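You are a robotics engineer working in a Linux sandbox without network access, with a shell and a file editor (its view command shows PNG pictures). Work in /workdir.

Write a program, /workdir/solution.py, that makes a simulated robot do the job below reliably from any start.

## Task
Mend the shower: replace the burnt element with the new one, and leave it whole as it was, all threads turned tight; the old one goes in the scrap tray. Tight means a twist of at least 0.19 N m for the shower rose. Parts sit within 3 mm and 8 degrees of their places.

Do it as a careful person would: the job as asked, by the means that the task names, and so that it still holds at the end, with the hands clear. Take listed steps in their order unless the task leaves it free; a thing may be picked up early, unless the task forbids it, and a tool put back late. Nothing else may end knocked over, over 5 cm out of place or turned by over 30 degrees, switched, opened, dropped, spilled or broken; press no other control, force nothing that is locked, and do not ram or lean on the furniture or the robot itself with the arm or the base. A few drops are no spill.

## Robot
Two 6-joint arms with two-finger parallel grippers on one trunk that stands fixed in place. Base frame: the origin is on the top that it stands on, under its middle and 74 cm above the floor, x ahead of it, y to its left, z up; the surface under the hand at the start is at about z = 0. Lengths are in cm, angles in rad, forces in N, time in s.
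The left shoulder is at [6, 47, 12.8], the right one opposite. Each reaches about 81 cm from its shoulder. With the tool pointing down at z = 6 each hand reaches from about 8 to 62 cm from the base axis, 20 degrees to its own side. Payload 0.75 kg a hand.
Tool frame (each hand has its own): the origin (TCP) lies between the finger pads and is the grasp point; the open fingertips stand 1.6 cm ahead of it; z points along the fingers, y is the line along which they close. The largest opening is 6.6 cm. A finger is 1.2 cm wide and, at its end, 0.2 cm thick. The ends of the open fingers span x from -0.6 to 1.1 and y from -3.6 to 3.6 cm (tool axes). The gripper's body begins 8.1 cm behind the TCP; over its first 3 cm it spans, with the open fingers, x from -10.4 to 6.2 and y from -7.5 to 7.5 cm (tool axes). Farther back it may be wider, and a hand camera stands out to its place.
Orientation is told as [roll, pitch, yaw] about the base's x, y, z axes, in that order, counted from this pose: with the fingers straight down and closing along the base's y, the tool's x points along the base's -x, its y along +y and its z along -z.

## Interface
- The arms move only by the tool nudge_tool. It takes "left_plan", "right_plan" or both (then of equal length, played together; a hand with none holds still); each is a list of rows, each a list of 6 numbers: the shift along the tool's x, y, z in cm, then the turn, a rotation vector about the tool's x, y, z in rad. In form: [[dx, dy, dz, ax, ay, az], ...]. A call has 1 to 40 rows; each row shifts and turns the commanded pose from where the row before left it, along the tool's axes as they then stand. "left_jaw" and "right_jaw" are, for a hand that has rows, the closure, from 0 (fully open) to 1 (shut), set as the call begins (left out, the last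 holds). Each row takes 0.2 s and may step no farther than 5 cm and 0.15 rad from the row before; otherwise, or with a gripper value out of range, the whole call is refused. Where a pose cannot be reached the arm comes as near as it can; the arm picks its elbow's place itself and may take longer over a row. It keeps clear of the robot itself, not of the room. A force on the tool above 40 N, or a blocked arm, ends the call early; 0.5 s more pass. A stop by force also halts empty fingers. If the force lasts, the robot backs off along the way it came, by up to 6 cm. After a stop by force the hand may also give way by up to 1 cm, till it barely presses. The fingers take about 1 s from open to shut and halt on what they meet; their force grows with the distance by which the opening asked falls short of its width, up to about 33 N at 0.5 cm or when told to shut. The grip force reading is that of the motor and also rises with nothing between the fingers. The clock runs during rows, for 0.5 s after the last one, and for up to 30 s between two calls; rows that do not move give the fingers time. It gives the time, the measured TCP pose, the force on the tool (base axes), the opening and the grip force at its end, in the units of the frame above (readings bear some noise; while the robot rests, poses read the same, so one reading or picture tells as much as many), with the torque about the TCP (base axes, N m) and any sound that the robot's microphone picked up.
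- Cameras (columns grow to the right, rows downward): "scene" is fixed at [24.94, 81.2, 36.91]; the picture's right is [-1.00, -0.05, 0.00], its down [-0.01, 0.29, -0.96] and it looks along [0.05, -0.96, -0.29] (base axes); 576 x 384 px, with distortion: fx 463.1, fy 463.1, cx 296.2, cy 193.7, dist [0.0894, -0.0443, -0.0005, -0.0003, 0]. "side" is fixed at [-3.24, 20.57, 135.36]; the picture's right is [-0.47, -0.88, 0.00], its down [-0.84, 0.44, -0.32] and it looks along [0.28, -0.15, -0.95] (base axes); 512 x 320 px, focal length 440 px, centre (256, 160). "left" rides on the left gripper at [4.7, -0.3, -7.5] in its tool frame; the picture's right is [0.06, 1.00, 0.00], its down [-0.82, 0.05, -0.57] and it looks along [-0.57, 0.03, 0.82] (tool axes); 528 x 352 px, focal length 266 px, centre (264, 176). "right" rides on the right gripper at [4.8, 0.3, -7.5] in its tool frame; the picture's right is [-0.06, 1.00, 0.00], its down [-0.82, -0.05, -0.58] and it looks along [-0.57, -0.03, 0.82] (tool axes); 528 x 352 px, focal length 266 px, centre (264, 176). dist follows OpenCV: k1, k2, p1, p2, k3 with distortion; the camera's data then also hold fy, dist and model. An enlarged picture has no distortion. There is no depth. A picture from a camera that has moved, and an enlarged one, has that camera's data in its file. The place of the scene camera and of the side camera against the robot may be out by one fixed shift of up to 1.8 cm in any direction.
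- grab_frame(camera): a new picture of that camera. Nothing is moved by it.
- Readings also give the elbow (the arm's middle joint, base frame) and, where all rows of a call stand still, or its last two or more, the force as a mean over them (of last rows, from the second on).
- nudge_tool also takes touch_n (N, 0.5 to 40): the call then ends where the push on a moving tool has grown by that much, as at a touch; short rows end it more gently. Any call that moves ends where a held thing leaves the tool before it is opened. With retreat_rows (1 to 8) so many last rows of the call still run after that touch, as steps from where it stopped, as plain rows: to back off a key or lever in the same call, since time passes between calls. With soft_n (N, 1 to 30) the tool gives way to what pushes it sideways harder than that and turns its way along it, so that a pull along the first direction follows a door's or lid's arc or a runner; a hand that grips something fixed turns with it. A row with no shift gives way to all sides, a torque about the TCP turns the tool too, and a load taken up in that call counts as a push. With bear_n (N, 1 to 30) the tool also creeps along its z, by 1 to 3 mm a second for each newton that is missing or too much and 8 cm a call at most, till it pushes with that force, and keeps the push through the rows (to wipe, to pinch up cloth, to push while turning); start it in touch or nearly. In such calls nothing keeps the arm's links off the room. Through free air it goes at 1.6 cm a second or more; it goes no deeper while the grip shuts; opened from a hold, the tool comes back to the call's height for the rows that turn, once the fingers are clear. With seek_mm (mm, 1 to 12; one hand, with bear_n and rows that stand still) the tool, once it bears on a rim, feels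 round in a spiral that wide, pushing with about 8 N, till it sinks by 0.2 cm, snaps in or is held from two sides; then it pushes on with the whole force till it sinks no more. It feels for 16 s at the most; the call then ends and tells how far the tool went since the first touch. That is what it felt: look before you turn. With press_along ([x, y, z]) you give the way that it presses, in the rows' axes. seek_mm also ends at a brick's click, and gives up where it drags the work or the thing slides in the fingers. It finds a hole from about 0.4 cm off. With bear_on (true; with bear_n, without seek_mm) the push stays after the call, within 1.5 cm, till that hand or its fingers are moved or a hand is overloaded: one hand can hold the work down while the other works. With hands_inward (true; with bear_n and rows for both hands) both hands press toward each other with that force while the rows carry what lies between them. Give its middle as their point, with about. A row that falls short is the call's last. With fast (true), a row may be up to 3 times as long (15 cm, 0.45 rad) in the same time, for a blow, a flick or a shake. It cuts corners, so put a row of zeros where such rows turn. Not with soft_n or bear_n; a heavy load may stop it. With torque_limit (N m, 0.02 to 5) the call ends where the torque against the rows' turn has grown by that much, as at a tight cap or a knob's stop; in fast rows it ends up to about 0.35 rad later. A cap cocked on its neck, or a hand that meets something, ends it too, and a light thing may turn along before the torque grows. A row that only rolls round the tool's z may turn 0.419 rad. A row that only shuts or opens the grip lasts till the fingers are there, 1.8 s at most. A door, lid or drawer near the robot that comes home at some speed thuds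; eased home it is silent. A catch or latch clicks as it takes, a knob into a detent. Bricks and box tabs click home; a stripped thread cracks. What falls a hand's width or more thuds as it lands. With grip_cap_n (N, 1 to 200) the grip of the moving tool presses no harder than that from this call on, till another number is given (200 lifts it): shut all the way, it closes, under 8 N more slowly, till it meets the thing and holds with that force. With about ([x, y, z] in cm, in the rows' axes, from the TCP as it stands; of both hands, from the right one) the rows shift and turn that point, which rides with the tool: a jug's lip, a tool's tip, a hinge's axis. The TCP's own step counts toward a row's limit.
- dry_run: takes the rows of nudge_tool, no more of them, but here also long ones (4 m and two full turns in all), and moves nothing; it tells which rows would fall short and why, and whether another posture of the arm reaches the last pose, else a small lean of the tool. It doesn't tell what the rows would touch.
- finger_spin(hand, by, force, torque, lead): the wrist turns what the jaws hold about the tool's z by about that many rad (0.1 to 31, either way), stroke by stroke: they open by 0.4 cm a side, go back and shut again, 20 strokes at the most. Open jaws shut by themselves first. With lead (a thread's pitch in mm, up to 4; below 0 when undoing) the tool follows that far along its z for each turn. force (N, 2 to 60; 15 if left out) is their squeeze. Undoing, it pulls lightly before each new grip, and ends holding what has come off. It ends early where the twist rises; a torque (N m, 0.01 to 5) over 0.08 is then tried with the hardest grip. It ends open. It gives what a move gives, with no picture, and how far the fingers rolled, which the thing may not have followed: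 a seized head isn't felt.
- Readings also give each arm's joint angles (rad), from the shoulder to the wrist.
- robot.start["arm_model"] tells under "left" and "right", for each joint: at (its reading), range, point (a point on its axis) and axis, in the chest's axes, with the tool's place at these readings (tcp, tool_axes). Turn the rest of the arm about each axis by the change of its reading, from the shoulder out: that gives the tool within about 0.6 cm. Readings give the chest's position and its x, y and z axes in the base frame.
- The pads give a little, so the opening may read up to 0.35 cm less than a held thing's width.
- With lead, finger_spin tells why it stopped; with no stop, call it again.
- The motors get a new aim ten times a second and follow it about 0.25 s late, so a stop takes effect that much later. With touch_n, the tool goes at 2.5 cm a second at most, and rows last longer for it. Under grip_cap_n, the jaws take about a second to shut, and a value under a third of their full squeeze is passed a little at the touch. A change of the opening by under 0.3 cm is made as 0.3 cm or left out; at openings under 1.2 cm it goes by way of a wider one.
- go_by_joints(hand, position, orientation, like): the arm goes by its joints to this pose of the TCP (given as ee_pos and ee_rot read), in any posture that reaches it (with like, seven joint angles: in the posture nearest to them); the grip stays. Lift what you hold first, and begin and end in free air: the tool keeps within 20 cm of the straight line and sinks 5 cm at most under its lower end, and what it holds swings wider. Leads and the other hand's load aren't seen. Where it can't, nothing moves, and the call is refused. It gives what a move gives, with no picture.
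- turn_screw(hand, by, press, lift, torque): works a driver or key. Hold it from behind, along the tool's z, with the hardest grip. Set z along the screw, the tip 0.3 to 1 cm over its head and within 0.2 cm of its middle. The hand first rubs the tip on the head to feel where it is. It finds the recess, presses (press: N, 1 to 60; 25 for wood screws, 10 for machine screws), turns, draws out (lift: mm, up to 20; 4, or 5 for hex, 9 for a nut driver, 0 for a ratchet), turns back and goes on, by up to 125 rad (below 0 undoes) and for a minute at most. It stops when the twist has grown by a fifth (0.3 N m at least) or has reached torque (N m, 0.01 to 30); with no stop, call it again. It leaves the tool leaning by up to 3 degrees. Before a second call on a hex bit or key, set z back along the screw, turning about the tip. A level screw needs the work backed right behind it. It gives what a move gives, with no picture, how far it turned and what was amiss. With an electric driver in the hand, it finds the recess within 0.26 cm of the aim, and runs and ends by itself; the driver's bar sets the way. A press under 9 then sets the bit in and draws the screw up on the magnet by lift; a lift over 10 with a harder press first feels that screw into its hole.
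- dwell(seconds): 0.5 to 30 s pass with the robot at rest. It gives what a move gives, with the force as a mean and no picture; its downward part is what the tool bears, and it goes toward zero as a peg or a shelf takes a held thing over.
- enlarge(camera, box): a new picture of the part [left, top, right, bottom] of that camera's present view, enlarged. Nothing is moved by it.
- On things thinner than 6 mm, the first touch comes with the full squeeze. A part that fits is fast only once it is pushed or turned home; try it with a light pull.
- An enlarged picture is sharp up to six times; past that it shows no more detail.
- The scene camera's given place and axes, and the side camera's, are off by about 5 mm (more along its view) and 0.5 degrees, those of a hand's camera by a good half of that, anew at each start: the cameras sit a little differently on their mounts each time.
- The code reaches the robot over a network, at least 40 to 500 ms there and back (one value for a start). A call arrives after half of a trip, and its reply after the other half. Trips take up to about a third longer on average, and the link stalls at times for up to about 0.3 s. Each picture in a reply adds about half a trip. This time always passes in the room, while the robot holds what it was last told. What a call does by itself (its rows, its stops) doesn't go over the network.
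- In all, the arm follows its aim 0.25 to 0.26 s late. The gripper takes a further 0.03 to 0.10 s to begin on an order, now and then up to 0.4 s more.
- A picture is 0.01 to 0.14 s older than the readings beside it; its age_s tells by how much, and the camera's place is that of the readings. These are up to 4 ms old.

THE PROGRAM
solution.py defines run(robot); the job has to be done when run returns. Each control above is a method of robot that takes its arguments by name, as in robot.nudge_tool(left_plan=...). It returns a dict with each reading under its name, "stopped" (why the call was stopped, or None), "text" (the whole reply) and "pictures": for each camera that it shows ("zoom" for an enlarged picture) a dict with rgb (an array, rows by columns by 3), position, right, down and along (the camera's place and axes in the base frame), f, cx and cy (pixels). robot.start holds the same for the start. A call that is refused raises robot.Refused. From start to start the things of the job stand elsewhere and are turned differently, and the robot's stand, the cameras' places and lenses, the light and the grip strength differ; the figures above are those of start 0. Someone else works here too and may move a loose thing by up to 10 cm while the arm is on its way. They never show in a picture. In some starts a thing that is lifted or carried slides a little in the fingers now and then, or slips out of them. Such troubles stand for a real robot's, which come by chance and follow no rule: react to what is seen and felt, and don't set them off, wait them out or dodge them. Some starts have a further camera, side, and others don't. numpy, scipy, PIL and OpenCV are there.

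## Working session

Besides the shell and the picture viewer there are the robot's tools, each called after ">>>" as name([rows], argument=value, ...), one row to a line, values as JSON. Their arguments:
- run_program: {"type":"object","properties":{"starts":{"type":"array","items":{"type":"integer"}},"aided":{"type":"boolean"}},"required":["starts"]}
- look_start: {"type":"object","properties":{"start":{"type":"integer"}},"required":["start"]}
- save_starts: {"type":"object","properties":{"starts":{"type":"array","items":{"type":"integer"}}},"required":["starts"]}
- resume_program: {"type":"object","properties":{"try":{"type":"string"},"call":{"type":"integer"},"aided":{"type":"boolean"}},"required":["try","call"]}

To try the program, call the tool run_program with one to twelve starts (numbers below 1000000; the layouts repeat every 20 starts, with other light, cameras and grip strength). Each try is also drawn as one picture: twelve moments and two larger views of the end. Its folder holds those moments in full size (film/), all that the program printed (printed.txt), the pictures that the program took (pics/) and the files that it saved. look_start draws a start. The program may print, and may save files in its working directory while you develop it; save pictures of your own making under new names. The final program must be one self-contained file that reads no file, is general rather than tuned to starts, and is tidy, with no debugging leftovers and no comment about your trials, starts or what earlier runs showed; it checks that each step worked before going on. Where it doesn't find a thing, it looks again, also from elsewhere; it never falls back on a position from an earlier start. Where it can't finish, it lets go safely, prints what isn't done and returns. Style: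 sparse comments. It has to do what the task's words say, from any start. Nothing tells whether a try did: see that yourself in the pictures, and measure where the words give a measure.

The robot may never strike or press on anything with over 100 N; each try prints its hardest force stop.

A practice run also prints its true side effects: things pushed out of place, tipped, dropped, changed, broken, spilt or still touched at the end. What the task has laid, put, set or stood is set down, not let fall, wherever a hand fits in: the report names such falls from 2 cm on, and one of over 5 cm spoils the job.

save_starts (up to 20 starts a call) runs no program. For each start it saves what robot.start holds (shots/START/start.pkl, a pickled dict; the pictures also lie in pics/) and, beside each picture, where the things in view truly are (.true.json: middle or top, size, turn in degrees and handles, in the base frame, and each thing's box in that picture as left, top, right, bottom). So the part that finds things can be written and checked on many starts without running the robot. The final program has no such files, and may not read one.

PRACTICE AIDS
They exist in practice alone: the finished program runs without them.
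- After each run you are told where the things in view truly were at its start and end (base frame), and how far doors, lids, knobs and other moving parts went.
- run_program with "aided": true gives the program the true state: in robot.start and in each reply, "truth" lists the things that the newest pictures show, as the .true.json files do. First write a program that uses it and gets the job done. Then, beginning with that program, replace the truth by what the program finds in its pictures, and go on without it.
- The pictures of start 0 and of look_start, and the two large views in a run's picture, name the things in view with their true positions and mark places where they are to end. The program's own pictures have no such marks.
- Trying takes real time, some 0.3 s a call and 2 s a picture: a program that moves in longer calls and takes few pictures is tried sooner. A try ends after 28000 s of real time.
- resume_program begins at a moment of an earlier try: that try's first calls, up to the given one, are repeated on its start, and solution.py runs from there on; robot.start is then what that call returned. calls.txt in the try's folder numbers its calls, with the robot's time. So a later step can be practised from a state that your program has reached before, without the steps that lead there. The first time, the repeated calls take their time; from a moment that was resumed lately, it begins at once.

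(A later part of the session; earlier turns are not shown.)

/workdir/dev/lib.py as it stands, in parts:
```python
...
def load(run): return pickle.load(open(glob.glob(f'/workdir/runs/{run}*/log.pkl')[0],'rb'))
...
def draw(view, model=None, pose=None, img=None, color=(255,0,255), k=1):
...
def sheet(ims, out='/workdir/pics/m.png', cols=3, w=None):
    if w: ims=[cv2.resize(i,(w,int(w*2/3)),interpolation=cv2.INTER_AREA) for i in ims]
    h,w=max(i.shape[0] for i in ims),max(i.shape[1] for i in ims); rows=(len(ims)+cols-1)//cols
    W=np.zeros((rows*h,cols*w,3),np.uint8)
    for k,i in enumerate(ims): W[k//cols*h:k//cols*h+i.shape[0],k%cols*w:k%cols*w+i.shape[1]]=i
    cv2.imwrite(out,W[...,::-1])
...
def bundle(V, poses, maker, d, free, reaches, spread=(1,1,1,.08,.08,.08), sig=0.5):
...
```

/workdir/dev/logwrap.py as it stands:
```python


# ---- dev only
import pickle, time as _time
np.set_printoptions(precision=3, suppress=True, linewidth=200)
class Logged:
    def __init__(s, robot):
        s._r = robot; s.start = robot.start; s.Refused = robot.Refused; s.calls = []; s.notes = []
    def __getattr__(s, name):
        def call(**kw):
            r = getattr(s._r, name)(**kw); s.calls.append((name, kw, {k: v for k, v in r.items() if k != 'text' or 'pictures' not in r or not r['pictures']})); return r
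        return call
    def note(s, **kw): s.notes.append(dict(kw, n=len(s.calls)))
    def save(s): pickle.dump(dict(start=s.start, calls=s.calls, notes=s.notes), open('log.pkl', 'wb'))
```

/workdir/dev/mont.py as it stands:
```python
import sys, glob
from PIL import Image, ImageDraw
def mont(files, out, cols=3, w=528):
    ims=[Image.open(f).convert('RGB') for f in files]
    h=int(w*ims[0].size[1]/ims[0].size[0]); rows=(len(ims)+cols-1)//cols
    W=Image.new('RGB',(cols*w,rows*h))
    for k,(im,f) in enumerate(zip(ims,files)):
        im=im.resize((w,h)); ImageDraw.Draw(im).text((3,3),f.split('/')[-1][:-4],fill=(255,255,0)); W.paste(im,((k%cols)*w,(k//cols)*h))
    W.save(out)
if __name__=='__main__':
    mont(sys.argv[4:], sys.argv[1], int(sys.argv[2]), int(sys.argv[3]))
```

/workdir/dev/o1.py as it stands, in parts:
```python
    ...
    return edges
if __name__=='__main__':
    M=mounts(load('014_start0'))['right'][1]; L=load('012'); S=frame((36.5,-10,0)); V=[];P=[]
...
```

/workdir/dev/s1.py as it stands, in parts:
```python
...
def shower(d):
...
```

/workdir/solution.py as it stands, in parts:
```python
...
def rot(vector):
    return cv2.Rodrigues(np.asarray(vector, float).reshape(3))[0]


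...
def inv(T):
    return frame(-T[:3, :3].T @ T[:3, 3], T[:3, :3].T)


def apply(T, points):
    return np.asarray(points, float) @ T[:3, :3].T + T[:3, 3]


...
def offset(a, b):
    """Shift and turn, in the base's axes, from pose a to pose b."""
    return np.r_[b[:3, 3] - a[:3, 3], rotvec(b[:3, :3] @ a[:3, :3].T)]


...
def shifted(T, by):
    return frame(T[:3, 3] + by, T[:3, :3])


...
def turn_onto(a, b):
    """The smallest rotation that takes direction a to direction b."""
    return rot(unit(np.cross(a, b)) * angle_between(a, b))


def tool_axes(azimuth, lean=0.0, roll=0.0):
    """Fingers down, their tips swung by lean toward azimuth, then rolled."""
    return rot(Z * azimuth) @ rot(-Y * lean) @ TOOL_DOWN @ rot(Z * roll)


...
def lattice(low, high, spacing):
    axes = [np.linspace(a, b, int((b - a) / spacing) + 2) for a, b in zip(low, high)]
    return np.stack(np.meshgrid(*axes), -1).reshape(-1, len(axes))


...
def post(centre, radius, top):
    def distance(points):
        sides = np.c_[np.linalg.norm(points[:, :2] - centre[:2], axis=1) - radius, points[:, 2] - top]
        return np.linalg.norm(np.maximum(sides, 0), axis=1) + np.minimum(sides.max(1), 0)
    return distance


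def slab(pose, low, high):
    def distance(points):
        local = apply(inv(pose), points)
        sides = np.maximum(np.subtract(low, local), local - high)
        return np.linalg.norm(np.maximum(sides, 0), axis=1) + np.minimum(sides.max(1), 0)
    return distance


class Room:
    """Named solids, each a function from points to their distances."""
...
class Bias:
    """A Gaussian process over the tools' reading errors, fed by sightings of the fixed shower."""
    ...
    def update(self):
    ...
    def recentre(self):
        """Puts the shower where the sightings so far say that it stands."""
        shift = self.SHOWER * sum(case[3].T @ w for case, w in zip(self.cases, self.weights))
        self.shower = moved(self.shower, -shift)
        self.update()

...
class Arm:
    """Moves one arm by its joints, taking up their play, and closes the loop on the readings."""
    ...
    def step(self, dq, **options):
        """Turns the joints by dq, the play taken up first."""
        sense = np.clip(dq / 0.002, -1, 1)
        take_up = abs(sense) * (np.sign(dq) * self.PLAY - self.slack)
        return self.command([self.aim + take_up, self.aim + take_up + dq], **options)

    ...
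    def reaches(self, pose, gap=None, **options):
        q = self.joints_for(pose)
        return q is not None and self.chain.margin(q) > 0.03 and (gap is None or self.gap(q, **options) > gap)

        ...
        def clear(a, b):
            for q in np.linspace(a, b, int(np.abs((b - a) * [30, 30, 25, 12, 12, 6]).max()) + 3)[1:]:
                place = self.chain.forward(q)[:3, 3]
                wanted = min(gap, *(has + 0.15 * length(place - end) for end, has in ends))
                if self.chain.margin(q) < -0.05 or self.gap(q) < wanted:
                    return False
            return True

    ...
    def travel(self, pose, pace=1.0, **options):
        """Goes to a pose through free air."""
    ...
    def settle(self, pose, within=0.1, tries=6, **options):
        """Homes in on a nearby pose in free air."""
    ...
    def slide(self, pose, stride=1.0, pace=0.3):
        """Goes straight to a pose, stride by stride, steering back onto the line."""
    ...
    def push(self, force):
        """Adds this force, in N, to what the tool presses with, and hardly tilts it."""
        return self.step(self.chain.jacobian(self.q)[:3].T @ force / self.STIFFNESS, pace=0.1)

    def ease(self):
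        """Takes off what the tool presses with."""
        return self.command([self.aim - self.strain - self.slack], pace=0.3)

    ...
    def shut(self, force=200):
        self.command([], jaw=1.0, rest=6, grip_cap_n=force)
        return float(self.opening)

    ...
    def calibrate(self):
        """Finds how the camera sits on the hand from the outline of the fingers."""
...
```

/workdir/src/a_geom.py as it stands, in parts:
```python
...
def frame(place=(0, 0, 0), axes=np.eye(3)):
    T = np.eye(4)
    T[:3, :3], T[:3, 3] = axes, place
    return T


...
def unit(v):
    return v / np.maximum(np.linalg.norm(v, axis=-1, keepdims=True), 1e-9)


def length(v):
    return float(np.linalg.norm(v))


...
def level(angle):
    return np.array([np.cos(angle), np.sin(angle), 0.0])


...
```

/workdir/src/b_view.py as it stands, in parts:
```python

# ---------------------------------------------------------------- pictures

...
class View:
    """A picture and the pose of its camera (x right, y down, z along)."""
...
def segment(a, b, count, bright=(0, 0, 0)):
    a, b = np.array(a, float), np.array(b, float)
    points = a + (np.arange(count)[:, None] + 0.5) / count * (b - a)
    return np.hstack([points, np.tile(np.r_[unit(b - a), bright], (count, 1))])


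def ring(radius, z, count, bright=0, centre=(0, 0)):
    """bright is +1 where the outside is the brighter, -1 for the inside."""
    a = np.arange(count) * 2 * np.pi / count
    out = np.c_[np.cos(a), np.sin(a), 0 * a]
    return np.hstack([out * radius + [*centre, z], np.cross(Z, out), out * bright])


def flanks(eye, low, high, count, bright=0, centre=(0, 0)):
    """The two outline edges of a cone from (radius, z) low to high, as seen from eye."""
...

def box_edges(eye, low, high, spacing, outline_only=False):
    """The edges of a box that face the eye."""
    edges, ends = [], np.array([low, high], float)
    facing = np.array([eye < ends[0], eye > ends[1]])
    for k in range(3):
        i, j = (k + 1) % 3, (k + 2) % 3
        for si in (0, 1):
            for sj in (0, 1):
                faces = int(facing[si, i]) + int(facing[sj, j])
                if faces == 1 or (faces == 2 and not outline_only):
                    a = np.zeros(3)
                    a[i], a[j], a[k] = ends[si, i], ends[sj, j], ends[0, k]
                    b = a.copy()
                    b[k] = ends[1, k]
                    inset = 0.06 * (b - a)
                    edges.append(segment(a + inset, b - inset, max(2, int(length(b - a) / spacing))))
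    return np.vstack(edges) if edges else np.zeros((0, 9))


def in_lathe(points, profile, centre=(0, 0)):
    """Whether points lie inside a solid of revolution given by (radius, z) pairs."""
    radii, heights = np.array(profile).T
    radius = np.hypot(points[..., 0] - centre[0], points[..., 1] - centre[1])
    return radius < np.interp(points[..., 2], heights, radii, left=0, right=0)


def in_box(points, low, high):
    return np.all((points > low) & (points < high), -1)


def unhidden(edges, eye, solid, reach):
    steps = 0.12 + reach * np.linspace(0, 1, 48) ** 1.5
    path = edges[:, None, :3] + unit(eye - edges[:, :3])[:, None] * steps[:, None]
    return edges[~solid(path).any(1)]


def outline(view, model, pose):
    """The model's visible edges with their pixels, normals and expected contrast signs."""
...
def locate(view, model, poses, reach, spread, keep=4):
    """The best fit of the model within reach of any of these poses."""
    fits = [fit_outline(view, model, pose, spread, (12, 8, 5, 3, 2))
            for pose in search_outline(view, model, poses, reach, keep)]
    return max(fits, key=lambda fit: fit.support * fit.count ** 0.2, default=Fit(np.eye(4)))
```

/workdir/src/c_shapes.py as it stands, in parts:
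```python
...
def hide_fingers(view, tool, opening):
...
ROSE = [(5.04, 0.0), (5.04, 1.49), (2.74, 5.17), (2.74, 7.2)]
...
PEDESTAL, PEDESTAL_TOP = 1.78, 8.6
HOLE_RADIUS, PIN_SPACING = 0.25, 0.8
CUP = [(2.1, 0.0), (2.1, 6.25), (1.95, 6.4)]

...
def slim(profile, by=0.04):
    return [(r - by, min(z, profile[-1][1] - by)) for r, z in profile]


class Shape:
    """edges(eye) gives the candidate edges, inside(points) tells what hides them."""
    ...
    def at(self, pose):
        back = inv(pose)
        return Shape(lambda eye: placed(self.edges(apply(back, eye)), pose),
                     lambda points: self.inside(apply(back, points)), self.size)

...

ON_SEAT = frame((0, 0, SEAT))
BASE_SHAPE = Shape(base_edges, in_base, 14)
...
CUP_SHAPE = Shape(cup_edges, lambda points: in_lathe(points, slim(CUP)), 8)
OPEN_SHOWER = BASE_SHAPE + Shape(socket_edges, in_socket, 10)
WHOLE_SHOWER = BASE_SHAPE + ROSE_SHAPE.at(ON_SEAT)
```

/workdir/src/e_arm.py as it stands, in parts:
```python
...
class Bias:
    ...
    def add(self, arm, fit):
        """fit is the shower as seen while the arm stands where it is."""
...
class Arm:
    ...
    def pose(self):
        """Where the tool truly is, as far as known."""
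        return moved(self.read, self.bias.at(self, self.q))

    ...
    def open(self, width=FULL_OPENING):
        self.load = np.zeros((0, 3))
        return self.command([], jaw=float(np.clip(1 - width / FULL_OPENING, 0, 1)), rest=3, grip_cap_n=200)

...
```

```bash
cd /workdir && ls runs/017_start0/pics/*.png | tr '\n' ' '; python dev/mont.py pics/m.png 3 528 $(ls runs/017_start0/pics/*scene.png | tail -2) $(ls runs/017_start0/pics/*zoom.png | tail -7)
```

```text
runs/017_start0/pics/000_left.png runs/017_start0/pics/000_right.png runs/017_start0/pics/000_scene.png runs/017_start0/pics/000_side.png runs/017_start0/pics/002_scene.png runs/017_start0/pics/004_scene.png runs/017_start0/pics/006_zoom.png runs/017_start0/pics/007_zoom.png runs/017_start0/pics/012_right.png runs/017_start0/pics/021_right.png runs/017_start0/pics/028_right.png runs/017_start0/pics/034_right.png runs/017_start0/pics/044_right.png runs/017_start0/pics/049_right.png runs/017_start0/pics/051_zoom.png runs/017_start0/pics/054_zoom.png runs/017_start0/pics/056_zoom.png runs/017_start0/pics/059_zoom.png runs/017_start0/pics/061_zoom.png runs/017_start0/pics/064_zoom.png runs/017_start0/pics/066_zoom.png 
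```

View /workdir/pics/m.png

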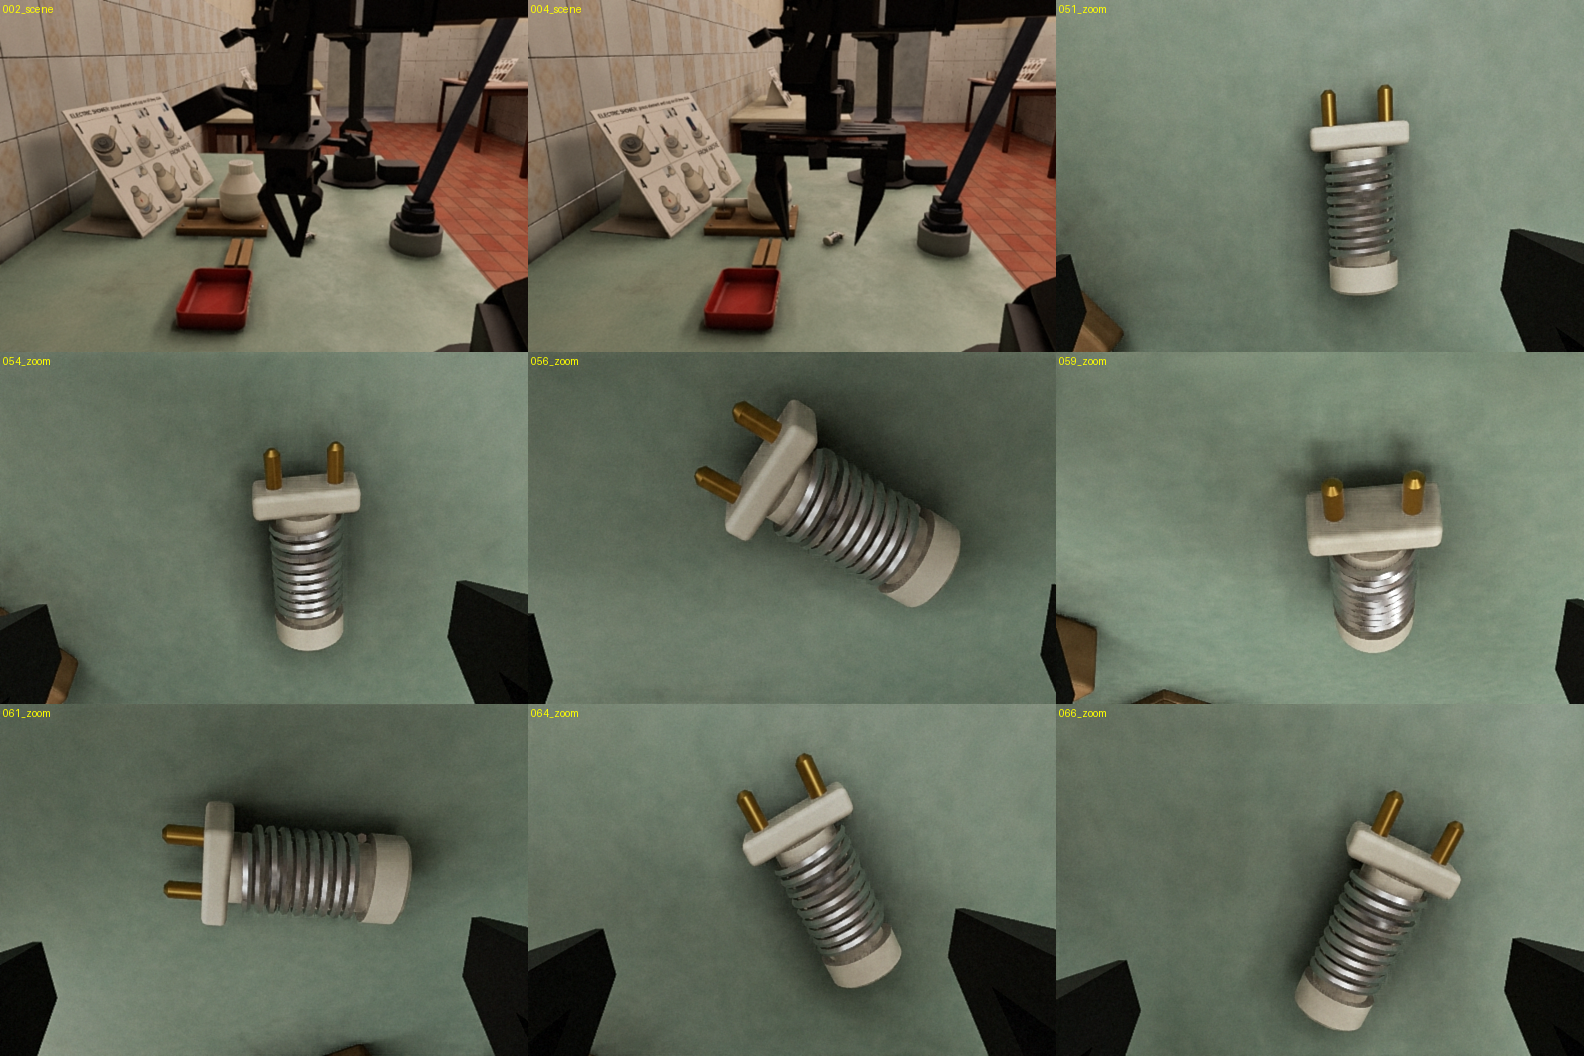

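```bash
cd /workdir && python - <<'E'
s=open('src/b_view.py').read()
old=s[s.index("def box_edges("):s.index("def in_lathe(")]
new='''def box_edges(eye, low, high, spacing, rounding=0.0, bright=0):
    """The edges of a box that face the eye; of a rounded box, only its outline."""
    edges, ends = [np.zeros((0, 9))], np.array([np.add(low, rounding), np.subtract(high, rounding)])
    facing = np.array([eye < ends[0], eye > ends[1]])
    for k in range(3):
        i, j = (k + 1) % 3, (k + 2) % 3
        for si, sj in ((0, 0), (0, 1), (1, 0), (1, 1)):
            faces = int(facing[si, i]) + int(facing[sj, j])
            if faces == 1 or (faces == 2 and not rounding):
                a, b = ends.copy()
                a[i], a[j] = b[i], b[j] = ends[si, i], ends[sj, j]
                out = unit(np.cross(b - a, eye - a))
                out *= np.sign(out @ (a - ends.mean(0)))
                a, b = a + 0.04 * (b - a) + rounding * out, b - 0.04 * (b - a) + rounding * out
                edges.append(segment(a, b, max(2, int(length(b - a) / spacing)), out * bright))
    return np.vstack(edges)


'''
s=s.replace(old,new); open('src/b_view.py','w').write(s)
E
cat > dev/e1.py <<'E'
exec(open('/workdir/dev/lib.py').read())
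def noted_views(L,tag):
    V=[]
    for n in L['notes']:
        if n.get('tag')==tag:
            name,kw,r=L['calls'][n['n']-1]; pic=list(r['pictures'].values())[0]
            v=View(pic,n['pose']); hide_fingers(v,n['tool'],n.get('opening',6.59)); v.n=n; V.append(v)
    return V
def maker(d):
    def edges(eye):
        P=[]
        for s in (1,-1):
            c=(0,s*d['ps'])
            P+=[flanks(eye,(d['rp'],-d['lp']+.15),(d['rp'],-.08),6,0,c), ring(d['rt'],-d['lp'],6,0,c)]
        P+=[box_edges(eye,(-d['fd'],-d['fw'],0),(d['fd'],d['fw'],d['fh']),.17,d['rho'])]
        P+=[flanks(eye,(d['rc'],d['z0']+.1),(d['rc'],d['z1']-.1),6), ring(d['rc'],d['z0'],24), ring(d['rc']-.03,d['z1'],24)]
        return np.vstack(P)
    def inside(p):
        return (in_box(p,(-d['fd']+.08,-d['fw']+.08,.08),(d['fd']-.08,d['fw']-.08,d['fh']-.08))|in_lathe(p,[(.65,.5),(.65,.95),(.9,1),(.9,d['z1']-.04)])
          |in_lathe(p,[(.15,-.8),(.15,0)],(0,.8))|in_lathe(p,[(.15,-.8),(.15,0)],(0,-.8)))
    return lambda eye,vis=True: unhidden(edges(eye),eye,inside,4) if vis else edges(eye)
d=dict(ps=.8,rp=.19,rt=.1,lp=.9,fd=.55,fw=1.3,fh=.6,rho=.14,rc=.95,z0=3.75,z1=4.5)
def lying(centre,az):
    z=-level(az); return frame(centre-z*1.8,np.array([Z,np.cross(z,Z),z]).T)
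if __name__=='__main__':
    L=load('017'); V=noted_views(L,'el'); E=V[0].n['E']+[-.5,1,0]
    poses=[]
    for v in V:
        f=locate(v,maker(d),[lying(E,a) for a in np.arange(0,6.28,.15)],2,[.5,.5,.5,.1,.1,.2]); poses.append(f.pose); print(f.support,f.count,f.pose[:3,3],f.pose[:3,2],f.pose[:3,1])
    d,poses=bundle(V,poses,maker,d,['ps','rp','lp','fd','fh','rho','rc','z0','z1'],(6,4,3,2,2,2),spread=(1,1,1,.1,.1,.1),sig=.1)
    for p in poses: print(p[:3,3],p[:3,2],p[:3,1])
    sheet([draw(v,maker(d),p) for v,p in zip(V,poses)])
E
python dev/e1.py
```

```text
0.8785046728971962 107 [20.219 -1.601  0.517] [0.591 0.807 0.02 ] [ 0.783 -0.579  0.225]
0.5480769230769231 104 [20.215 -1.615  0.857] [ 0.588  0.809 -0.015] [ 0.809 -0.588  0.002]
0.7596153846153846 104 [20.368 -1.759  0.793] [ 0.586  0.81  -0.006] [ 0.806 -0.584 -0.102]
0.5981308411214953 107 [20.726 -1.437  0.72 ] [0.514 0.858 0.005] [ 0.856 -0.513 -0.064]
0.8490566037735849 106 [20.404 -1.911  0.723] [0.598 0.802 0.008] [ 0.8   -0.596 -0.063]
0.7961165048543689 103 [20.3   -1.665  0.561] [0.584 0.812 0.025] [ 0.793 -0.564 -0.23 ]
0.7714285714285715 105 [20.084 -1.556  0.626] [0.603 0.798 0.004] [ 0.786 -0.595  0.165]
{'ps': 0.762, 'rp': 0.183, 'lp': 0.882, 'fd': 0.551, 'fh': 0.612, 'rho': 0.123, 'rc': 0.988, 'z0': 3.708, 'z1': 4.465} med 0.2697159656432049
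[20.228 -1.612  0.656] [ 0.596  0.803 -0.002] [ 0.798 -0.592  0.113]
[20.241 -1.571  0.729] [0.594 0.804 0.005] [ 0.804 -0.594  0.003]
[20.326 -1.752  0.87 ] [ 0.595  0.803 -0.008] [ 0.803 -0.595 -0.03 ]
[20.706 -1.466  0.73 ] [0.517 0.856 0.002] [ 0.855 -0.516 -0.057]
[20.328 -1.856  0.829] [ 0.593  0.805 -0.001] [ 0.805 -0.593 -0.018]
[20.274 -1.682  0.684] [0.593 0.805 0.009] [ 0.802 -0.589 -0.102]
[20.094 -1.585  0.728] [ 0.595  0.804 -0.005] [ 0.803 -0.593  0.06 ]
```

View /workdir/pics/m.png

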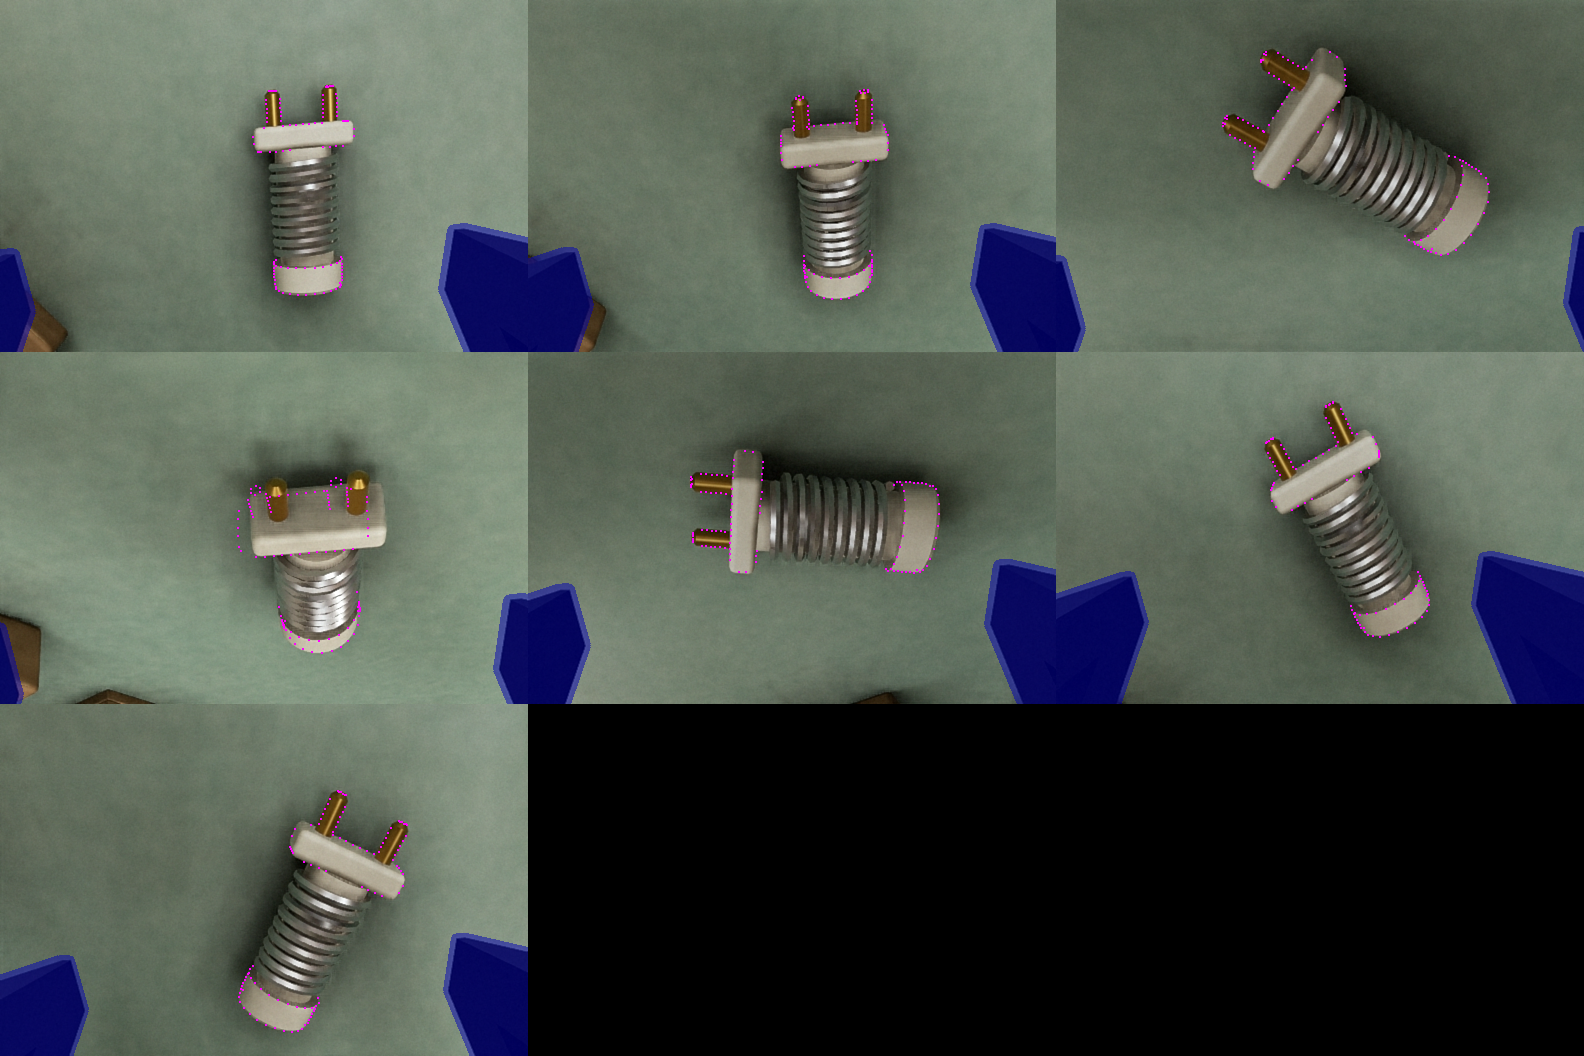

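```bash
cd /workdir && python - <<'E'
s=open('src/c_shapes.py').read()
s=s.replace("HOLE_RADIUS, PIN_SPACING = 0.25, 0.8\n","HOLE_RADIUS, PIN_SPACING, PIN_RADIUS, PIN_LENGTH = 0.25, 0.755, 0.18, 0.89\nFOOT = np.array([[-0.55, -1.29, 0.0], [0.55, 1.29, 0.61]])\nCORE = [(0.65, 0.5), (0.65, 0.95), (0.9, 1.0), (0.9, 3.65), (0.97, 3.7), (0.97, 4.47)]\n")
s=s.replace('''ON_SEAT = frame''','''def element_edges(eye):
    low, high = CORE[-2:]
    edges = [box_edges(eye, *FOOT, 0.17, 0.12), flanks(eye, (low[0], low[1] + 0.1), (high[0], high[1] - 0.1), 6),
             ring(*low, 24), ring(high[0] - 0.03, high[1], 24)]
    for pin in ((0, PIN_SPACING), (0, -PIN_SPACING)):
        edges += [flanks(eye, (PIN_RADIUS, 0.15 - PIN_LENGTH), (PIN_RADIUS, -0.08), 6, 0, pin),
                  ring(0.1, -PIN_LENGTH, 6, 0, pin)]
    return np.vstack(edges)


def in_element(points):
    pin = [(PIN_RADIUS - 0.03, 0.08 - PIN_LENGTH), (PIN_RADIUS - 0.03, 0)]
    return (in_box(points, FOOT[0] + 0.08, FOOT[1] - 0.08) | in_lathe(points, slim(CORE))
            | in_lathe(points, pin, (0, PIN_SPACING)) | in_lathe(points, pin, (0, -PIN_SPACING)))


ON_PEDESTAL = frame((0, 0, PEDESTAL_TOP))
ELEMENT_SHAPE = Shape(element_edges, in_element, 4)
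ON_SEAT = frame''')
open('src/c_shapes.py','w').write(s)
E
cat > dev/x3.py <<'E'
def truth(robot,name): return [t for t in robot.start['truth'] if t['name']==name][0]
def viewing(arm, target, distance, azimuth, tilt, roll=0.0):
    axes = tool_axes(azimuth, tilt - 0.33, 0) 
    ray = axes @ unit(np.array([-0.34, 0, 1]))
    axes = rot(ray * roll) @ axes
    return frame(target - distance * ray - axes @ arm.mount[:3, 3], axes)
def run(robot):
    robot=Logged(robot)
    try: explore(robot)
    finally: robot.save()
def lathe_points(profile):
    return np.vstack([ring(r,z,12)[:,:3] for r,z in profile])
def explore(robot):
    bias,room=Bias(),Room(); L,R=(Arm(robot,h,bias,room) for h in ('left','right'))
    def look(a,tag,pts=None,**k):
        v=a.look(pts); robot.note(tag=tag,pose=v.pose,tool=a.pose,opening=float(a.opening),S=bias.shower,hand=a.hand,**k); return v
    def sight(a,shape,tag,add=True,zoom=False):
        v=look(a,tag,apply(bias.shower,lattice((-6,-7.5,0),(9,7.5,14),20)) if zoom else None); S0=frame(S) if bias.shower is None else bias.shower
        f=locate(v,shape,[S0],4 if bias.shower is None else 1.5,[1,1,1,.06,.06,.06] if len(bias.sightings)<3 else [.3,.3,.3,.015,.015,.015]); print(tag,round(f.support,2),f.count,offset(S0,f.pose))
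        if f.support>.5 and add: bias.add(a,f)
    def st(a,tag): print(tag,a.pose[:3,3]-S,'F',a.force,'T',a.torque,'w',a.opening,a.stopped,a.heard); a.heard.clear()
    def views(a,shape,tag,VV,z=8,add=False):
        for az,tilt,d in VV:
            P=viewing(a,S+(0,0,z),d,a.facing(S)+az,tilt)
            if not a.reaches(P,2): print('no',az,tilt,d); continue
            a.travel(P); sight(a,shape,tag,add,True)
    S=np.array(truth(robot,'shower rose')['centre'])*[1,1,0]; S_true=S.copy()
    def solids(top):
        room.solids.update(body=post(S,5.1,min(top,8.7) if top<14.5 else 12),core=post(S,2.8 if top>14 else 2.1 if top>13.5 else 1.3,top),board=slab(frame(S),(-6.3,-7.5,0),(16,7.5,2.1)),pipe=slab(frame(S),(0,-3,0),(16,3,6.5)),
        leaflet=slab(frame(S+(15,0,0),rot(Y*0.63)),(0,-40,-20),(30,40,33)))
    solids(14.7)
    L.travel(frame((30,42,24),tool_axes(0))); print('cal',L.calibrate(),R.calibrate())
    for az,tilt,d in [(.6,.5,30),(1.2,.7,28),(0,.7,28),(.6,.9,24),(.3,.4,24),(.9,1.1,24)]:
        P=viewing(R,S+(1,0,7),d,az,tilt)
        if not R.reaches(P,2): print('no'); continue
        R.travel(P); sight(R,WHOLE_SHOWER,'whole'); bias.recentre()
    S=bias.shower[:3,3].copy(); solids(14.7); az=R.facing(S)
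    ROLL=np.eye(6)[5]; print('limits',R.chain.limits[5],R.chain.roll_sense)
    def over(z,lean=0): 
        return frame(S+Z*z,tool_axes(az,lean))
    R.travel(over(19)); sight(R,WHOLE_SHOWER,'pre'); R.slide(over(17.5)); sight(R,WHOLE_SHOWER,'pre')
    R.slide(over(14.4)); R.settle(over(14.4),.06); sight(R,WHOLE_SHOWER,'at',False); st(R,'at')
    sense=R.chain.roll_sense; turned=0
    def upright(z): return frame(S+Z*z,turn_onto(R.pose[:3,2],-Z)@R.pose[:3,:3])
    for k in range(6):
        R.step(ROLL*(sense*2.7-R.q[5])); R.settle(upright(14.4+turned*.2/6.283),.08); R.shut(); st(R,'shut')
        q=R.q[5]; R.step(ROLL*(-sense*(2.7 if k<3 else 2.7)-R.q[5])); turned+=abs(R.q[5]-q); st(R,f'turned {turned/6.283:.2f}')
        z=R.pose[2,3]; R.push(Z*6); st(R,'pull'); 
        if R.pose[2,3]-z>.6: break
        R.ease(); R.open()
    R.load=apply(inv(R.pose),S+Z*(R.pose[2,3]-14.4-.6+7.5)+lathe_points(ROSE))
    R.slide(upright(17.5)); R.step(ROLL*-R.q[5]); look(R,'rose_held'); R.slide(over(21.8,.12)); st(R,'lifted'); look(R,'rose_held')
    def park(spot,z):
        P=frame(spot+Z*z,tool_axes(R.facing(spot))); R.travel(shifted(P,Z*2)); R.slide(shifted(P,-Z*.1)); st(R,'down'); R.open(); R.slide(shifted(P,Z*4),2); look(R,'parked',spot=spot)
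    A,B=S+(-8,-19,0),S+(5,-18,0)
    park(A,6.85); room.solids['rose']=post(A,5.1,7.3); solids(13.9)
    CUPPED=OPEN_SHOWER+CUP_SHAPE.at(ON_SEAT)
    views(R,CUPPED,'cupped',[(0,.5,22),(-.7,.9,20),(.5,1.1,20),(0,1.3,20)])
    R.travel(over(17.5)); sight(R,CUPPED,'cupped',False); R.slide(over(13)); R.settle(over(13),.06); sight(R,CUPPED,'cupped',False); print(R.shut()); sight(R,CUPPED,'cupped',False)
    z=R.pose[2,3]
    for k in range(8):
        R.push(Z*4); st(R,'pull')
        if R.pose[2,3]>z+.8: break
    R.load=apply(inv(R.pose),S+Z*(R.pose[2,3]-13+7.5)+lathe_points(CUP)); R.slide(over(16)); look(R,'cup_held'); R.slide(over(20)); look(R,'cup_held')
    park(B,5.5); room.solids['cup']=post(B,2.2,6.5); solids(13.2)
    BURNT=OPEN_SHOWER+ELEMENT_SHAPE.at(ON_PEDESTAL)
    views(R,BURNT,'burnt',[(0,.5,20),(-.7,.9,18),(-.7,1.3,16)])
    R.travel(frame((25,-36,24),tool_axes(0.3)))
    views(L,BURNT,'burntL',[(0,1.0,26),(.3,1.1,22),(-.3,1.2,22),(0,1.25,18)],add=True)
    G=frame(S+Z*11.9,tool_axes(L.facing(S),.87)); L.open(4); L.travel(G@frame(-Z*4)); sight(L,BURNT,'burntL'); L.slide(G); L.settle(G,.06); sight(L,BURNT,'burntL',False); print(L.shut()); look(L,'burnt_held')
    z=L.pose[2,3]
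    for k in range(8):
        L.push(Z*4); st(L,'pull')
        if L.pose[2,3]>z+.8: break
    look(L,'burnt_held'); L.slide(shifted(G,Z*4)); look(L,'burnt_held'); solids(8.6)
    T=S+(0,33,0); room.solids['tray']=slab(frame(T),(-5,-6.5,0),(5,6.5,3))
    P=frame(T+Z*1.9,tool_axes(L.facing(S),-.45)); L.travel(shifted(P,Z*6)); look(L,'tray'); L.slide(P); st(L,'down'); robot.grab_frame(camera='scene'); L.open(3.2); L.slide(shifted(P,Z*6),2); look(L,'tray')
    L.travel(frame((30,42,24),tool_axes(0)))
    views(R,OPEN_SHOWER,'open',[(0,.3,18),(0,.6,18),(.6,.9,16),(-.7,.9,16),(-.9,1.1,13),(-.9,1.2,11)])
    R.travel(frame((25,-30,24),tool_axes(0.3)))
E
cat src/*.py dev/logwrap.py dev/x3.py > solution.py; python -c "import solution"
```

```text
(no output)
```

>>> run_program(starts=[0], aided=true)

```text
start 0: the program crashed; ended at 273 s after 140 calls; force stops 6, the hardest at 67 N; side effects: shower rose is still touched; picture: runs/018_start0/film.png
truly, at the start (base frame, cm): new element middle [22.0, -1.0, 1.0], turned 143.0 degrees; shower rose middle [36.5, -10.0, 11.1], turned -90.0 degrees; shower scrap top [36.5, 23.0, 0.4], turned -90.0 degrees; slotted block middle [35.0, 7.0, 0.8], turned -90.0 degrees; scrap tray middle [36.5, 23.0, 1.5], turned -90.0 degrees; shower leaflet middle [62.1, -23.1, 13.3], turned -100.0 degrees
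truly, at the end (base frame, cm): new element middle [22.0, -1.0, 1.0], turned 143.0 degrees; shower rose middle [36.5, -10.0, 11.7], turned -17.0 degrees; shower scrap top [36.5, 23.0, 0.4], turned -90.0 degrees; slotted block middle [35.0, 7.0, 0.8], turned -90.0 degrees; shower leaflet middle [62.1, -23.1, 13.3], turned -100.0 degrees; scrap tray middle [36.5, 23.0, 1.5], turned -90.0 degrees
 []
down [ -7.876 -18.995   6.503] F [1.6 1.2 7.2] T [-0.22  0.35 -0.1 ] w 0.0 None []
cupped 0.34 268 [-0.035 -0.003  0.101 -0.005  0.008 -0.   ]
cupped 0.24 214 [-1.232 -0.094 -0.1    0.015 -0.008  0.004]
cupped 0.13 217 [0.677 0.009 0.074 0.003 0.005 0.005]
no 0 1.3 20
cupped 0.26 232 [ 1.932  0.061  0.266  0.01   0.007 -0.001]
cupped 0.12 208 [-0.087  1.88   0.142 -0.006 -0.004 -0.012]
5.68
cupped 0.13 199 [ 0.014  1.182  0.237 -0.009 -0.002 -0.007]
pull [ 0.055  0.052 14.653] F [-4.7 -4.1 -9.3] T [0.09 0.01 0.  ] w 5.38 None []
pull [ 0.064  0.062 14.702] F [-15.4 -18.3 -20.5] T [ 0.23 -0.2   0.  ] w 5.35 None []
pull [ 0.033  0.07  14.769] F [-1.8 -2.3 -2.6] T [0.19 0.07 0.  ] w 5.32 stopped in row 4 (right hand): the force on the tool passed its limit at 40 N (the readings are from after the stop); the commanded pose is now the measured one []
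pull [ 0.032  0.078 14.756] F [  1.    1.5 -15. ] T [-0.04  0.39  0.04] w 5.32 None []
pull [ 0.03   0.076 14.782] F [-1.5 -2.6 -1.9] T [ 0.07  0.16 -0.01] w 5.32 stopped in row 4 (right hand): the force on the tool passed its limit at 40 N (the readings are from after the stop); the commanded pose is now the measured one []
pull [ 0.029  0.085 14.779] F [ -7.7 -12.3 -21.8] T [ 0.57 -0.03  0.06] w 5.32 None []
pull [ 0.029  0.093 14.787] F [-10.3 -12.7 -26.4] T [ 0.48 -0.07  0.06] w 5.32 None []
pull [ 0.028  0.092 14.794] F [ -6.5  -8.1 -27.2] T [ 0.39 -0.1   0.03] w 5.32 None []
Traceback (most recent call last):
  File "solution.py", line 920, in run
    try: explore(robot)
         ~~~~~~~^^^^^^^
  File "solution.py", line 976, in explore
    park(B,5.5); room.solids['cup']=post(B,2.2,6.5); solids(13.2)
    ~~~~^^^^^^^
  File "solution.py", line 965, in park
    P=frame(spot+Z*z,tool_axes(R.facing(spot))); R.travel(shifted(P,Z*2)); R.slide(shifted(P,-Z*.1)); st(R,'down'); R.open(); R.slide(shifted(P,Z*4),2); look(R,'parked',spot=spot)
                                                 ~~~~~~~~^^^^^^^^^^^^^^^^
  File "solution.py", line 813, in travel
    way, lead = self.route(goal), self.aim - self.q - self.slack
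                ~~~~~~~~~~^^^^^^
  File "solution.py", line 805, in route
    raise Trouble(f'no clear way for the {self.hand} arm')
<run_path>.Trouble: no clear way for the right arm
```

```bash
cd /workdir && cut -c1-170 runs/018_start0/printed.txt | head -50
```

```text
cal True True
whole 0.89 210 [ 2.315 -1.141  0.206 -0.047 -0.064 -0.007]
whole 0.95 203 [-0.226  0.16  -0.068  0.004  0.006  0.005]
whole 0.94 175 [-0.03   0.173  0.108  0.01  -0.007  0.008]
whole 0.9 190 [-0.156  0.059  0.009  0.002  0.002  0.006]
whole 0.91 179 [ 0.148 -0.023 -0.09  -0.001  0.001 -0.001]
whole 0.9 191 [-0.068  0.015  0.073  0.006  0.     0.003]
limits [-3.054  3.054] 1.0
pre 0.78 129 [-0.026  0.122 -0.153 -0.002 -0.002 -0.   ]
pre 0.81 125 [ 0.019 -0.022 -0.064 -0.003 -0.001 -0.   ]
at 0.8 104 [ 0.052 -0.022 -0.068 -0.003  0.     0.001]
at [-0.018 -0.061 14.492] F [-10.6 -14.3  -3.2] T [-0.32  0.14 -0.07] w 6.59 None []
shut [-0.055 -0.044 14.438] F [-1.7 -1.   2.3] T [ 0.03 -0.17 -0.04] w 5.4 None []
turned 0.86 [-0.057 -0.043 14.576] F [0.9 4.4 7.7] T [-0.06 -0.11 -0.13] w 5.4 None []
pull [-0.068 -0.024 14.584] F [-15.  -16.6 -23.8] T [ 0.39 -0.16 -0.02] w 5.4 None []
shut [-0.026 -0.016 14.616] F [-1.5 -3.8  0.5] T [0.32 0.14 0.04] w 5.38 None []
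turned 1.72 [-0.018 -0.052 14.789] F [-2.2 -4.7  0. ] T [ 0.13 -0.27 -0.08] w 5.38 None []
pull [-0.019 -0.035 14.794] F [ -1.9  -3.7 -11.7] T [ 0.26  0.23 -0.07] w 5.38 None []
shut [-0.045  0.045 14.731] F [0.3 2.  1.9] T [-0.12  0.09 -0.01] w 5.31 None []
turned 2.57 [ 0.033 -0.004 14.908] F [-7.9 -9.   0.6] T [ 0.18 -0.34 -0.05] w 5.31 None []
pull [ 0.023  0.007 14.909] F [-0.8  2.3 -4.7] T [-0.22  0.32 -0.1 ] w 5.31 None []
shut [-0.057  0.013 14.976] F [-2.6 -3.7  1. ] T [ 0.01 -0.19  0.  ] w 5.36 None []
turned 3.43 [ 0.022  0.065 15.098] F [-0.7 -1.1  0.4] T [-0.06 -0.16 -0.03] w 5.36 None []
pull [ 0.241  0.12  15.498] F [ 1.1  1.4 -6.6] T [-0.12  0.26  0.01] w 5.35 None []
shut [-0.057 -0.035 15.088] F [-3.8 -3.8  1.3] T [ 0.44 -0.33  0.03] w 5.4 None []
turned 4.29 [-0.027 -0.07  15.104] F [-7.7 -8.1 -0.6] T [ 0.48 -0.3  -0.04] w 5.4 None []
pull [ 0.159  0.003 15.622] F [-3.1 -4.2 -8.8] T [ 0.37 -0.16  0.03] w 5.4 None []
shut [-0.078 -0.016 15.119] F [ 9.8 13.8  9.6] T [-0.34  0.36 -0.03] w 5.33 None []
turned 4.58 [-3.633 -0.146 15.194] F [-6.  -4.9 -0.6] T [-0.43  0.15  0.  ] w 0.0 stopped in row 16 (right hand): the force on the tool passed its limit at 67 N (the read
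pull [-3.135 -0.143 16.283] F [-0.7 -0.2 -7.6] T [0.03 0.04 0.  ] w 0.0 None []
lifted [ 0.124  0.015 22.006] F [13.6 17.9  6.7] T [-0.28  0.33  0.  ] w 0.0 None []
down [ -7.876 -18.995   6.503] F [1.6 1.2 7.2] T [-0.22  0.35 -0.1 ] w 0.0 None []
cupped 0.34 268 [-0.035 -0.003  0.101 -0.005  0.008 -0.   ]
cupped 0.24 214 [-1.232 -0.094 -0.1    0.015 -0.008  0.004]
cupped 0.13 217 [0.677 0.009 0.074 0.003 0.005 0.005]
no 0 1.3 20
cupped 0.26 232 [ 1.932  0.061  0.266  0.01   0.007 -0.001]
cupped 0.12 208 [-0.087  1.88   0.142 -0.006 -0.004 -0.012]
5.68
cupped 0.13 199 [ 0.014  1.182  0.237 -0.009 -0.002 -0.007]
pull [ 0.055  0.052 14.653] F [-4.7 -4.1 -9.3] T [0.09 0.01 0.  ] w 5.38 None []
pull [ 0.064  0.062 14.702] F [-15.4 -18.3 -20.5] T [ 0.23 -0.2   0.  ] w 5.35 None []
pull [ 0.033  0.07  14.769] F [-1.8 -2.3 -2.6] T [0.19 0.07 0.  ] w 5.32 stopped in row 4 (right hand): the force on the tool passed its limit at 40 N (the readings are f
pull [ 0.032  0.078 14.756] F [  1.    1.5 -15. ] T [-0.04  0.39  0.04] w 5.32 None []
pull [ 0.03   0.076 14.782] F [-1.5 -2.6 -1.9] T [ 0.07  0.16 -0.01] w 5.32 stopped in row 4 (right hand): the force on the tool passed its limit at 40 N (the readings ar
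pull [ 0.029  0.085 14.779] F [ -7.7 -12.3 -21.8] T [ 0.57 -0.03  0.06] w 5.32 None []
pull [ 0.029  0.093 14.787] F [-10.3 -12.7 -26.4] T [ 0.48 -0.07  0.06] w 5.32 None []
pull [ 0.028  0.092 14.794] F [ -6.5  -8.1 -27.2] T [ 0.39 -0.1   0.03] w 5.32 None []
Traceback (most recent call last):
```

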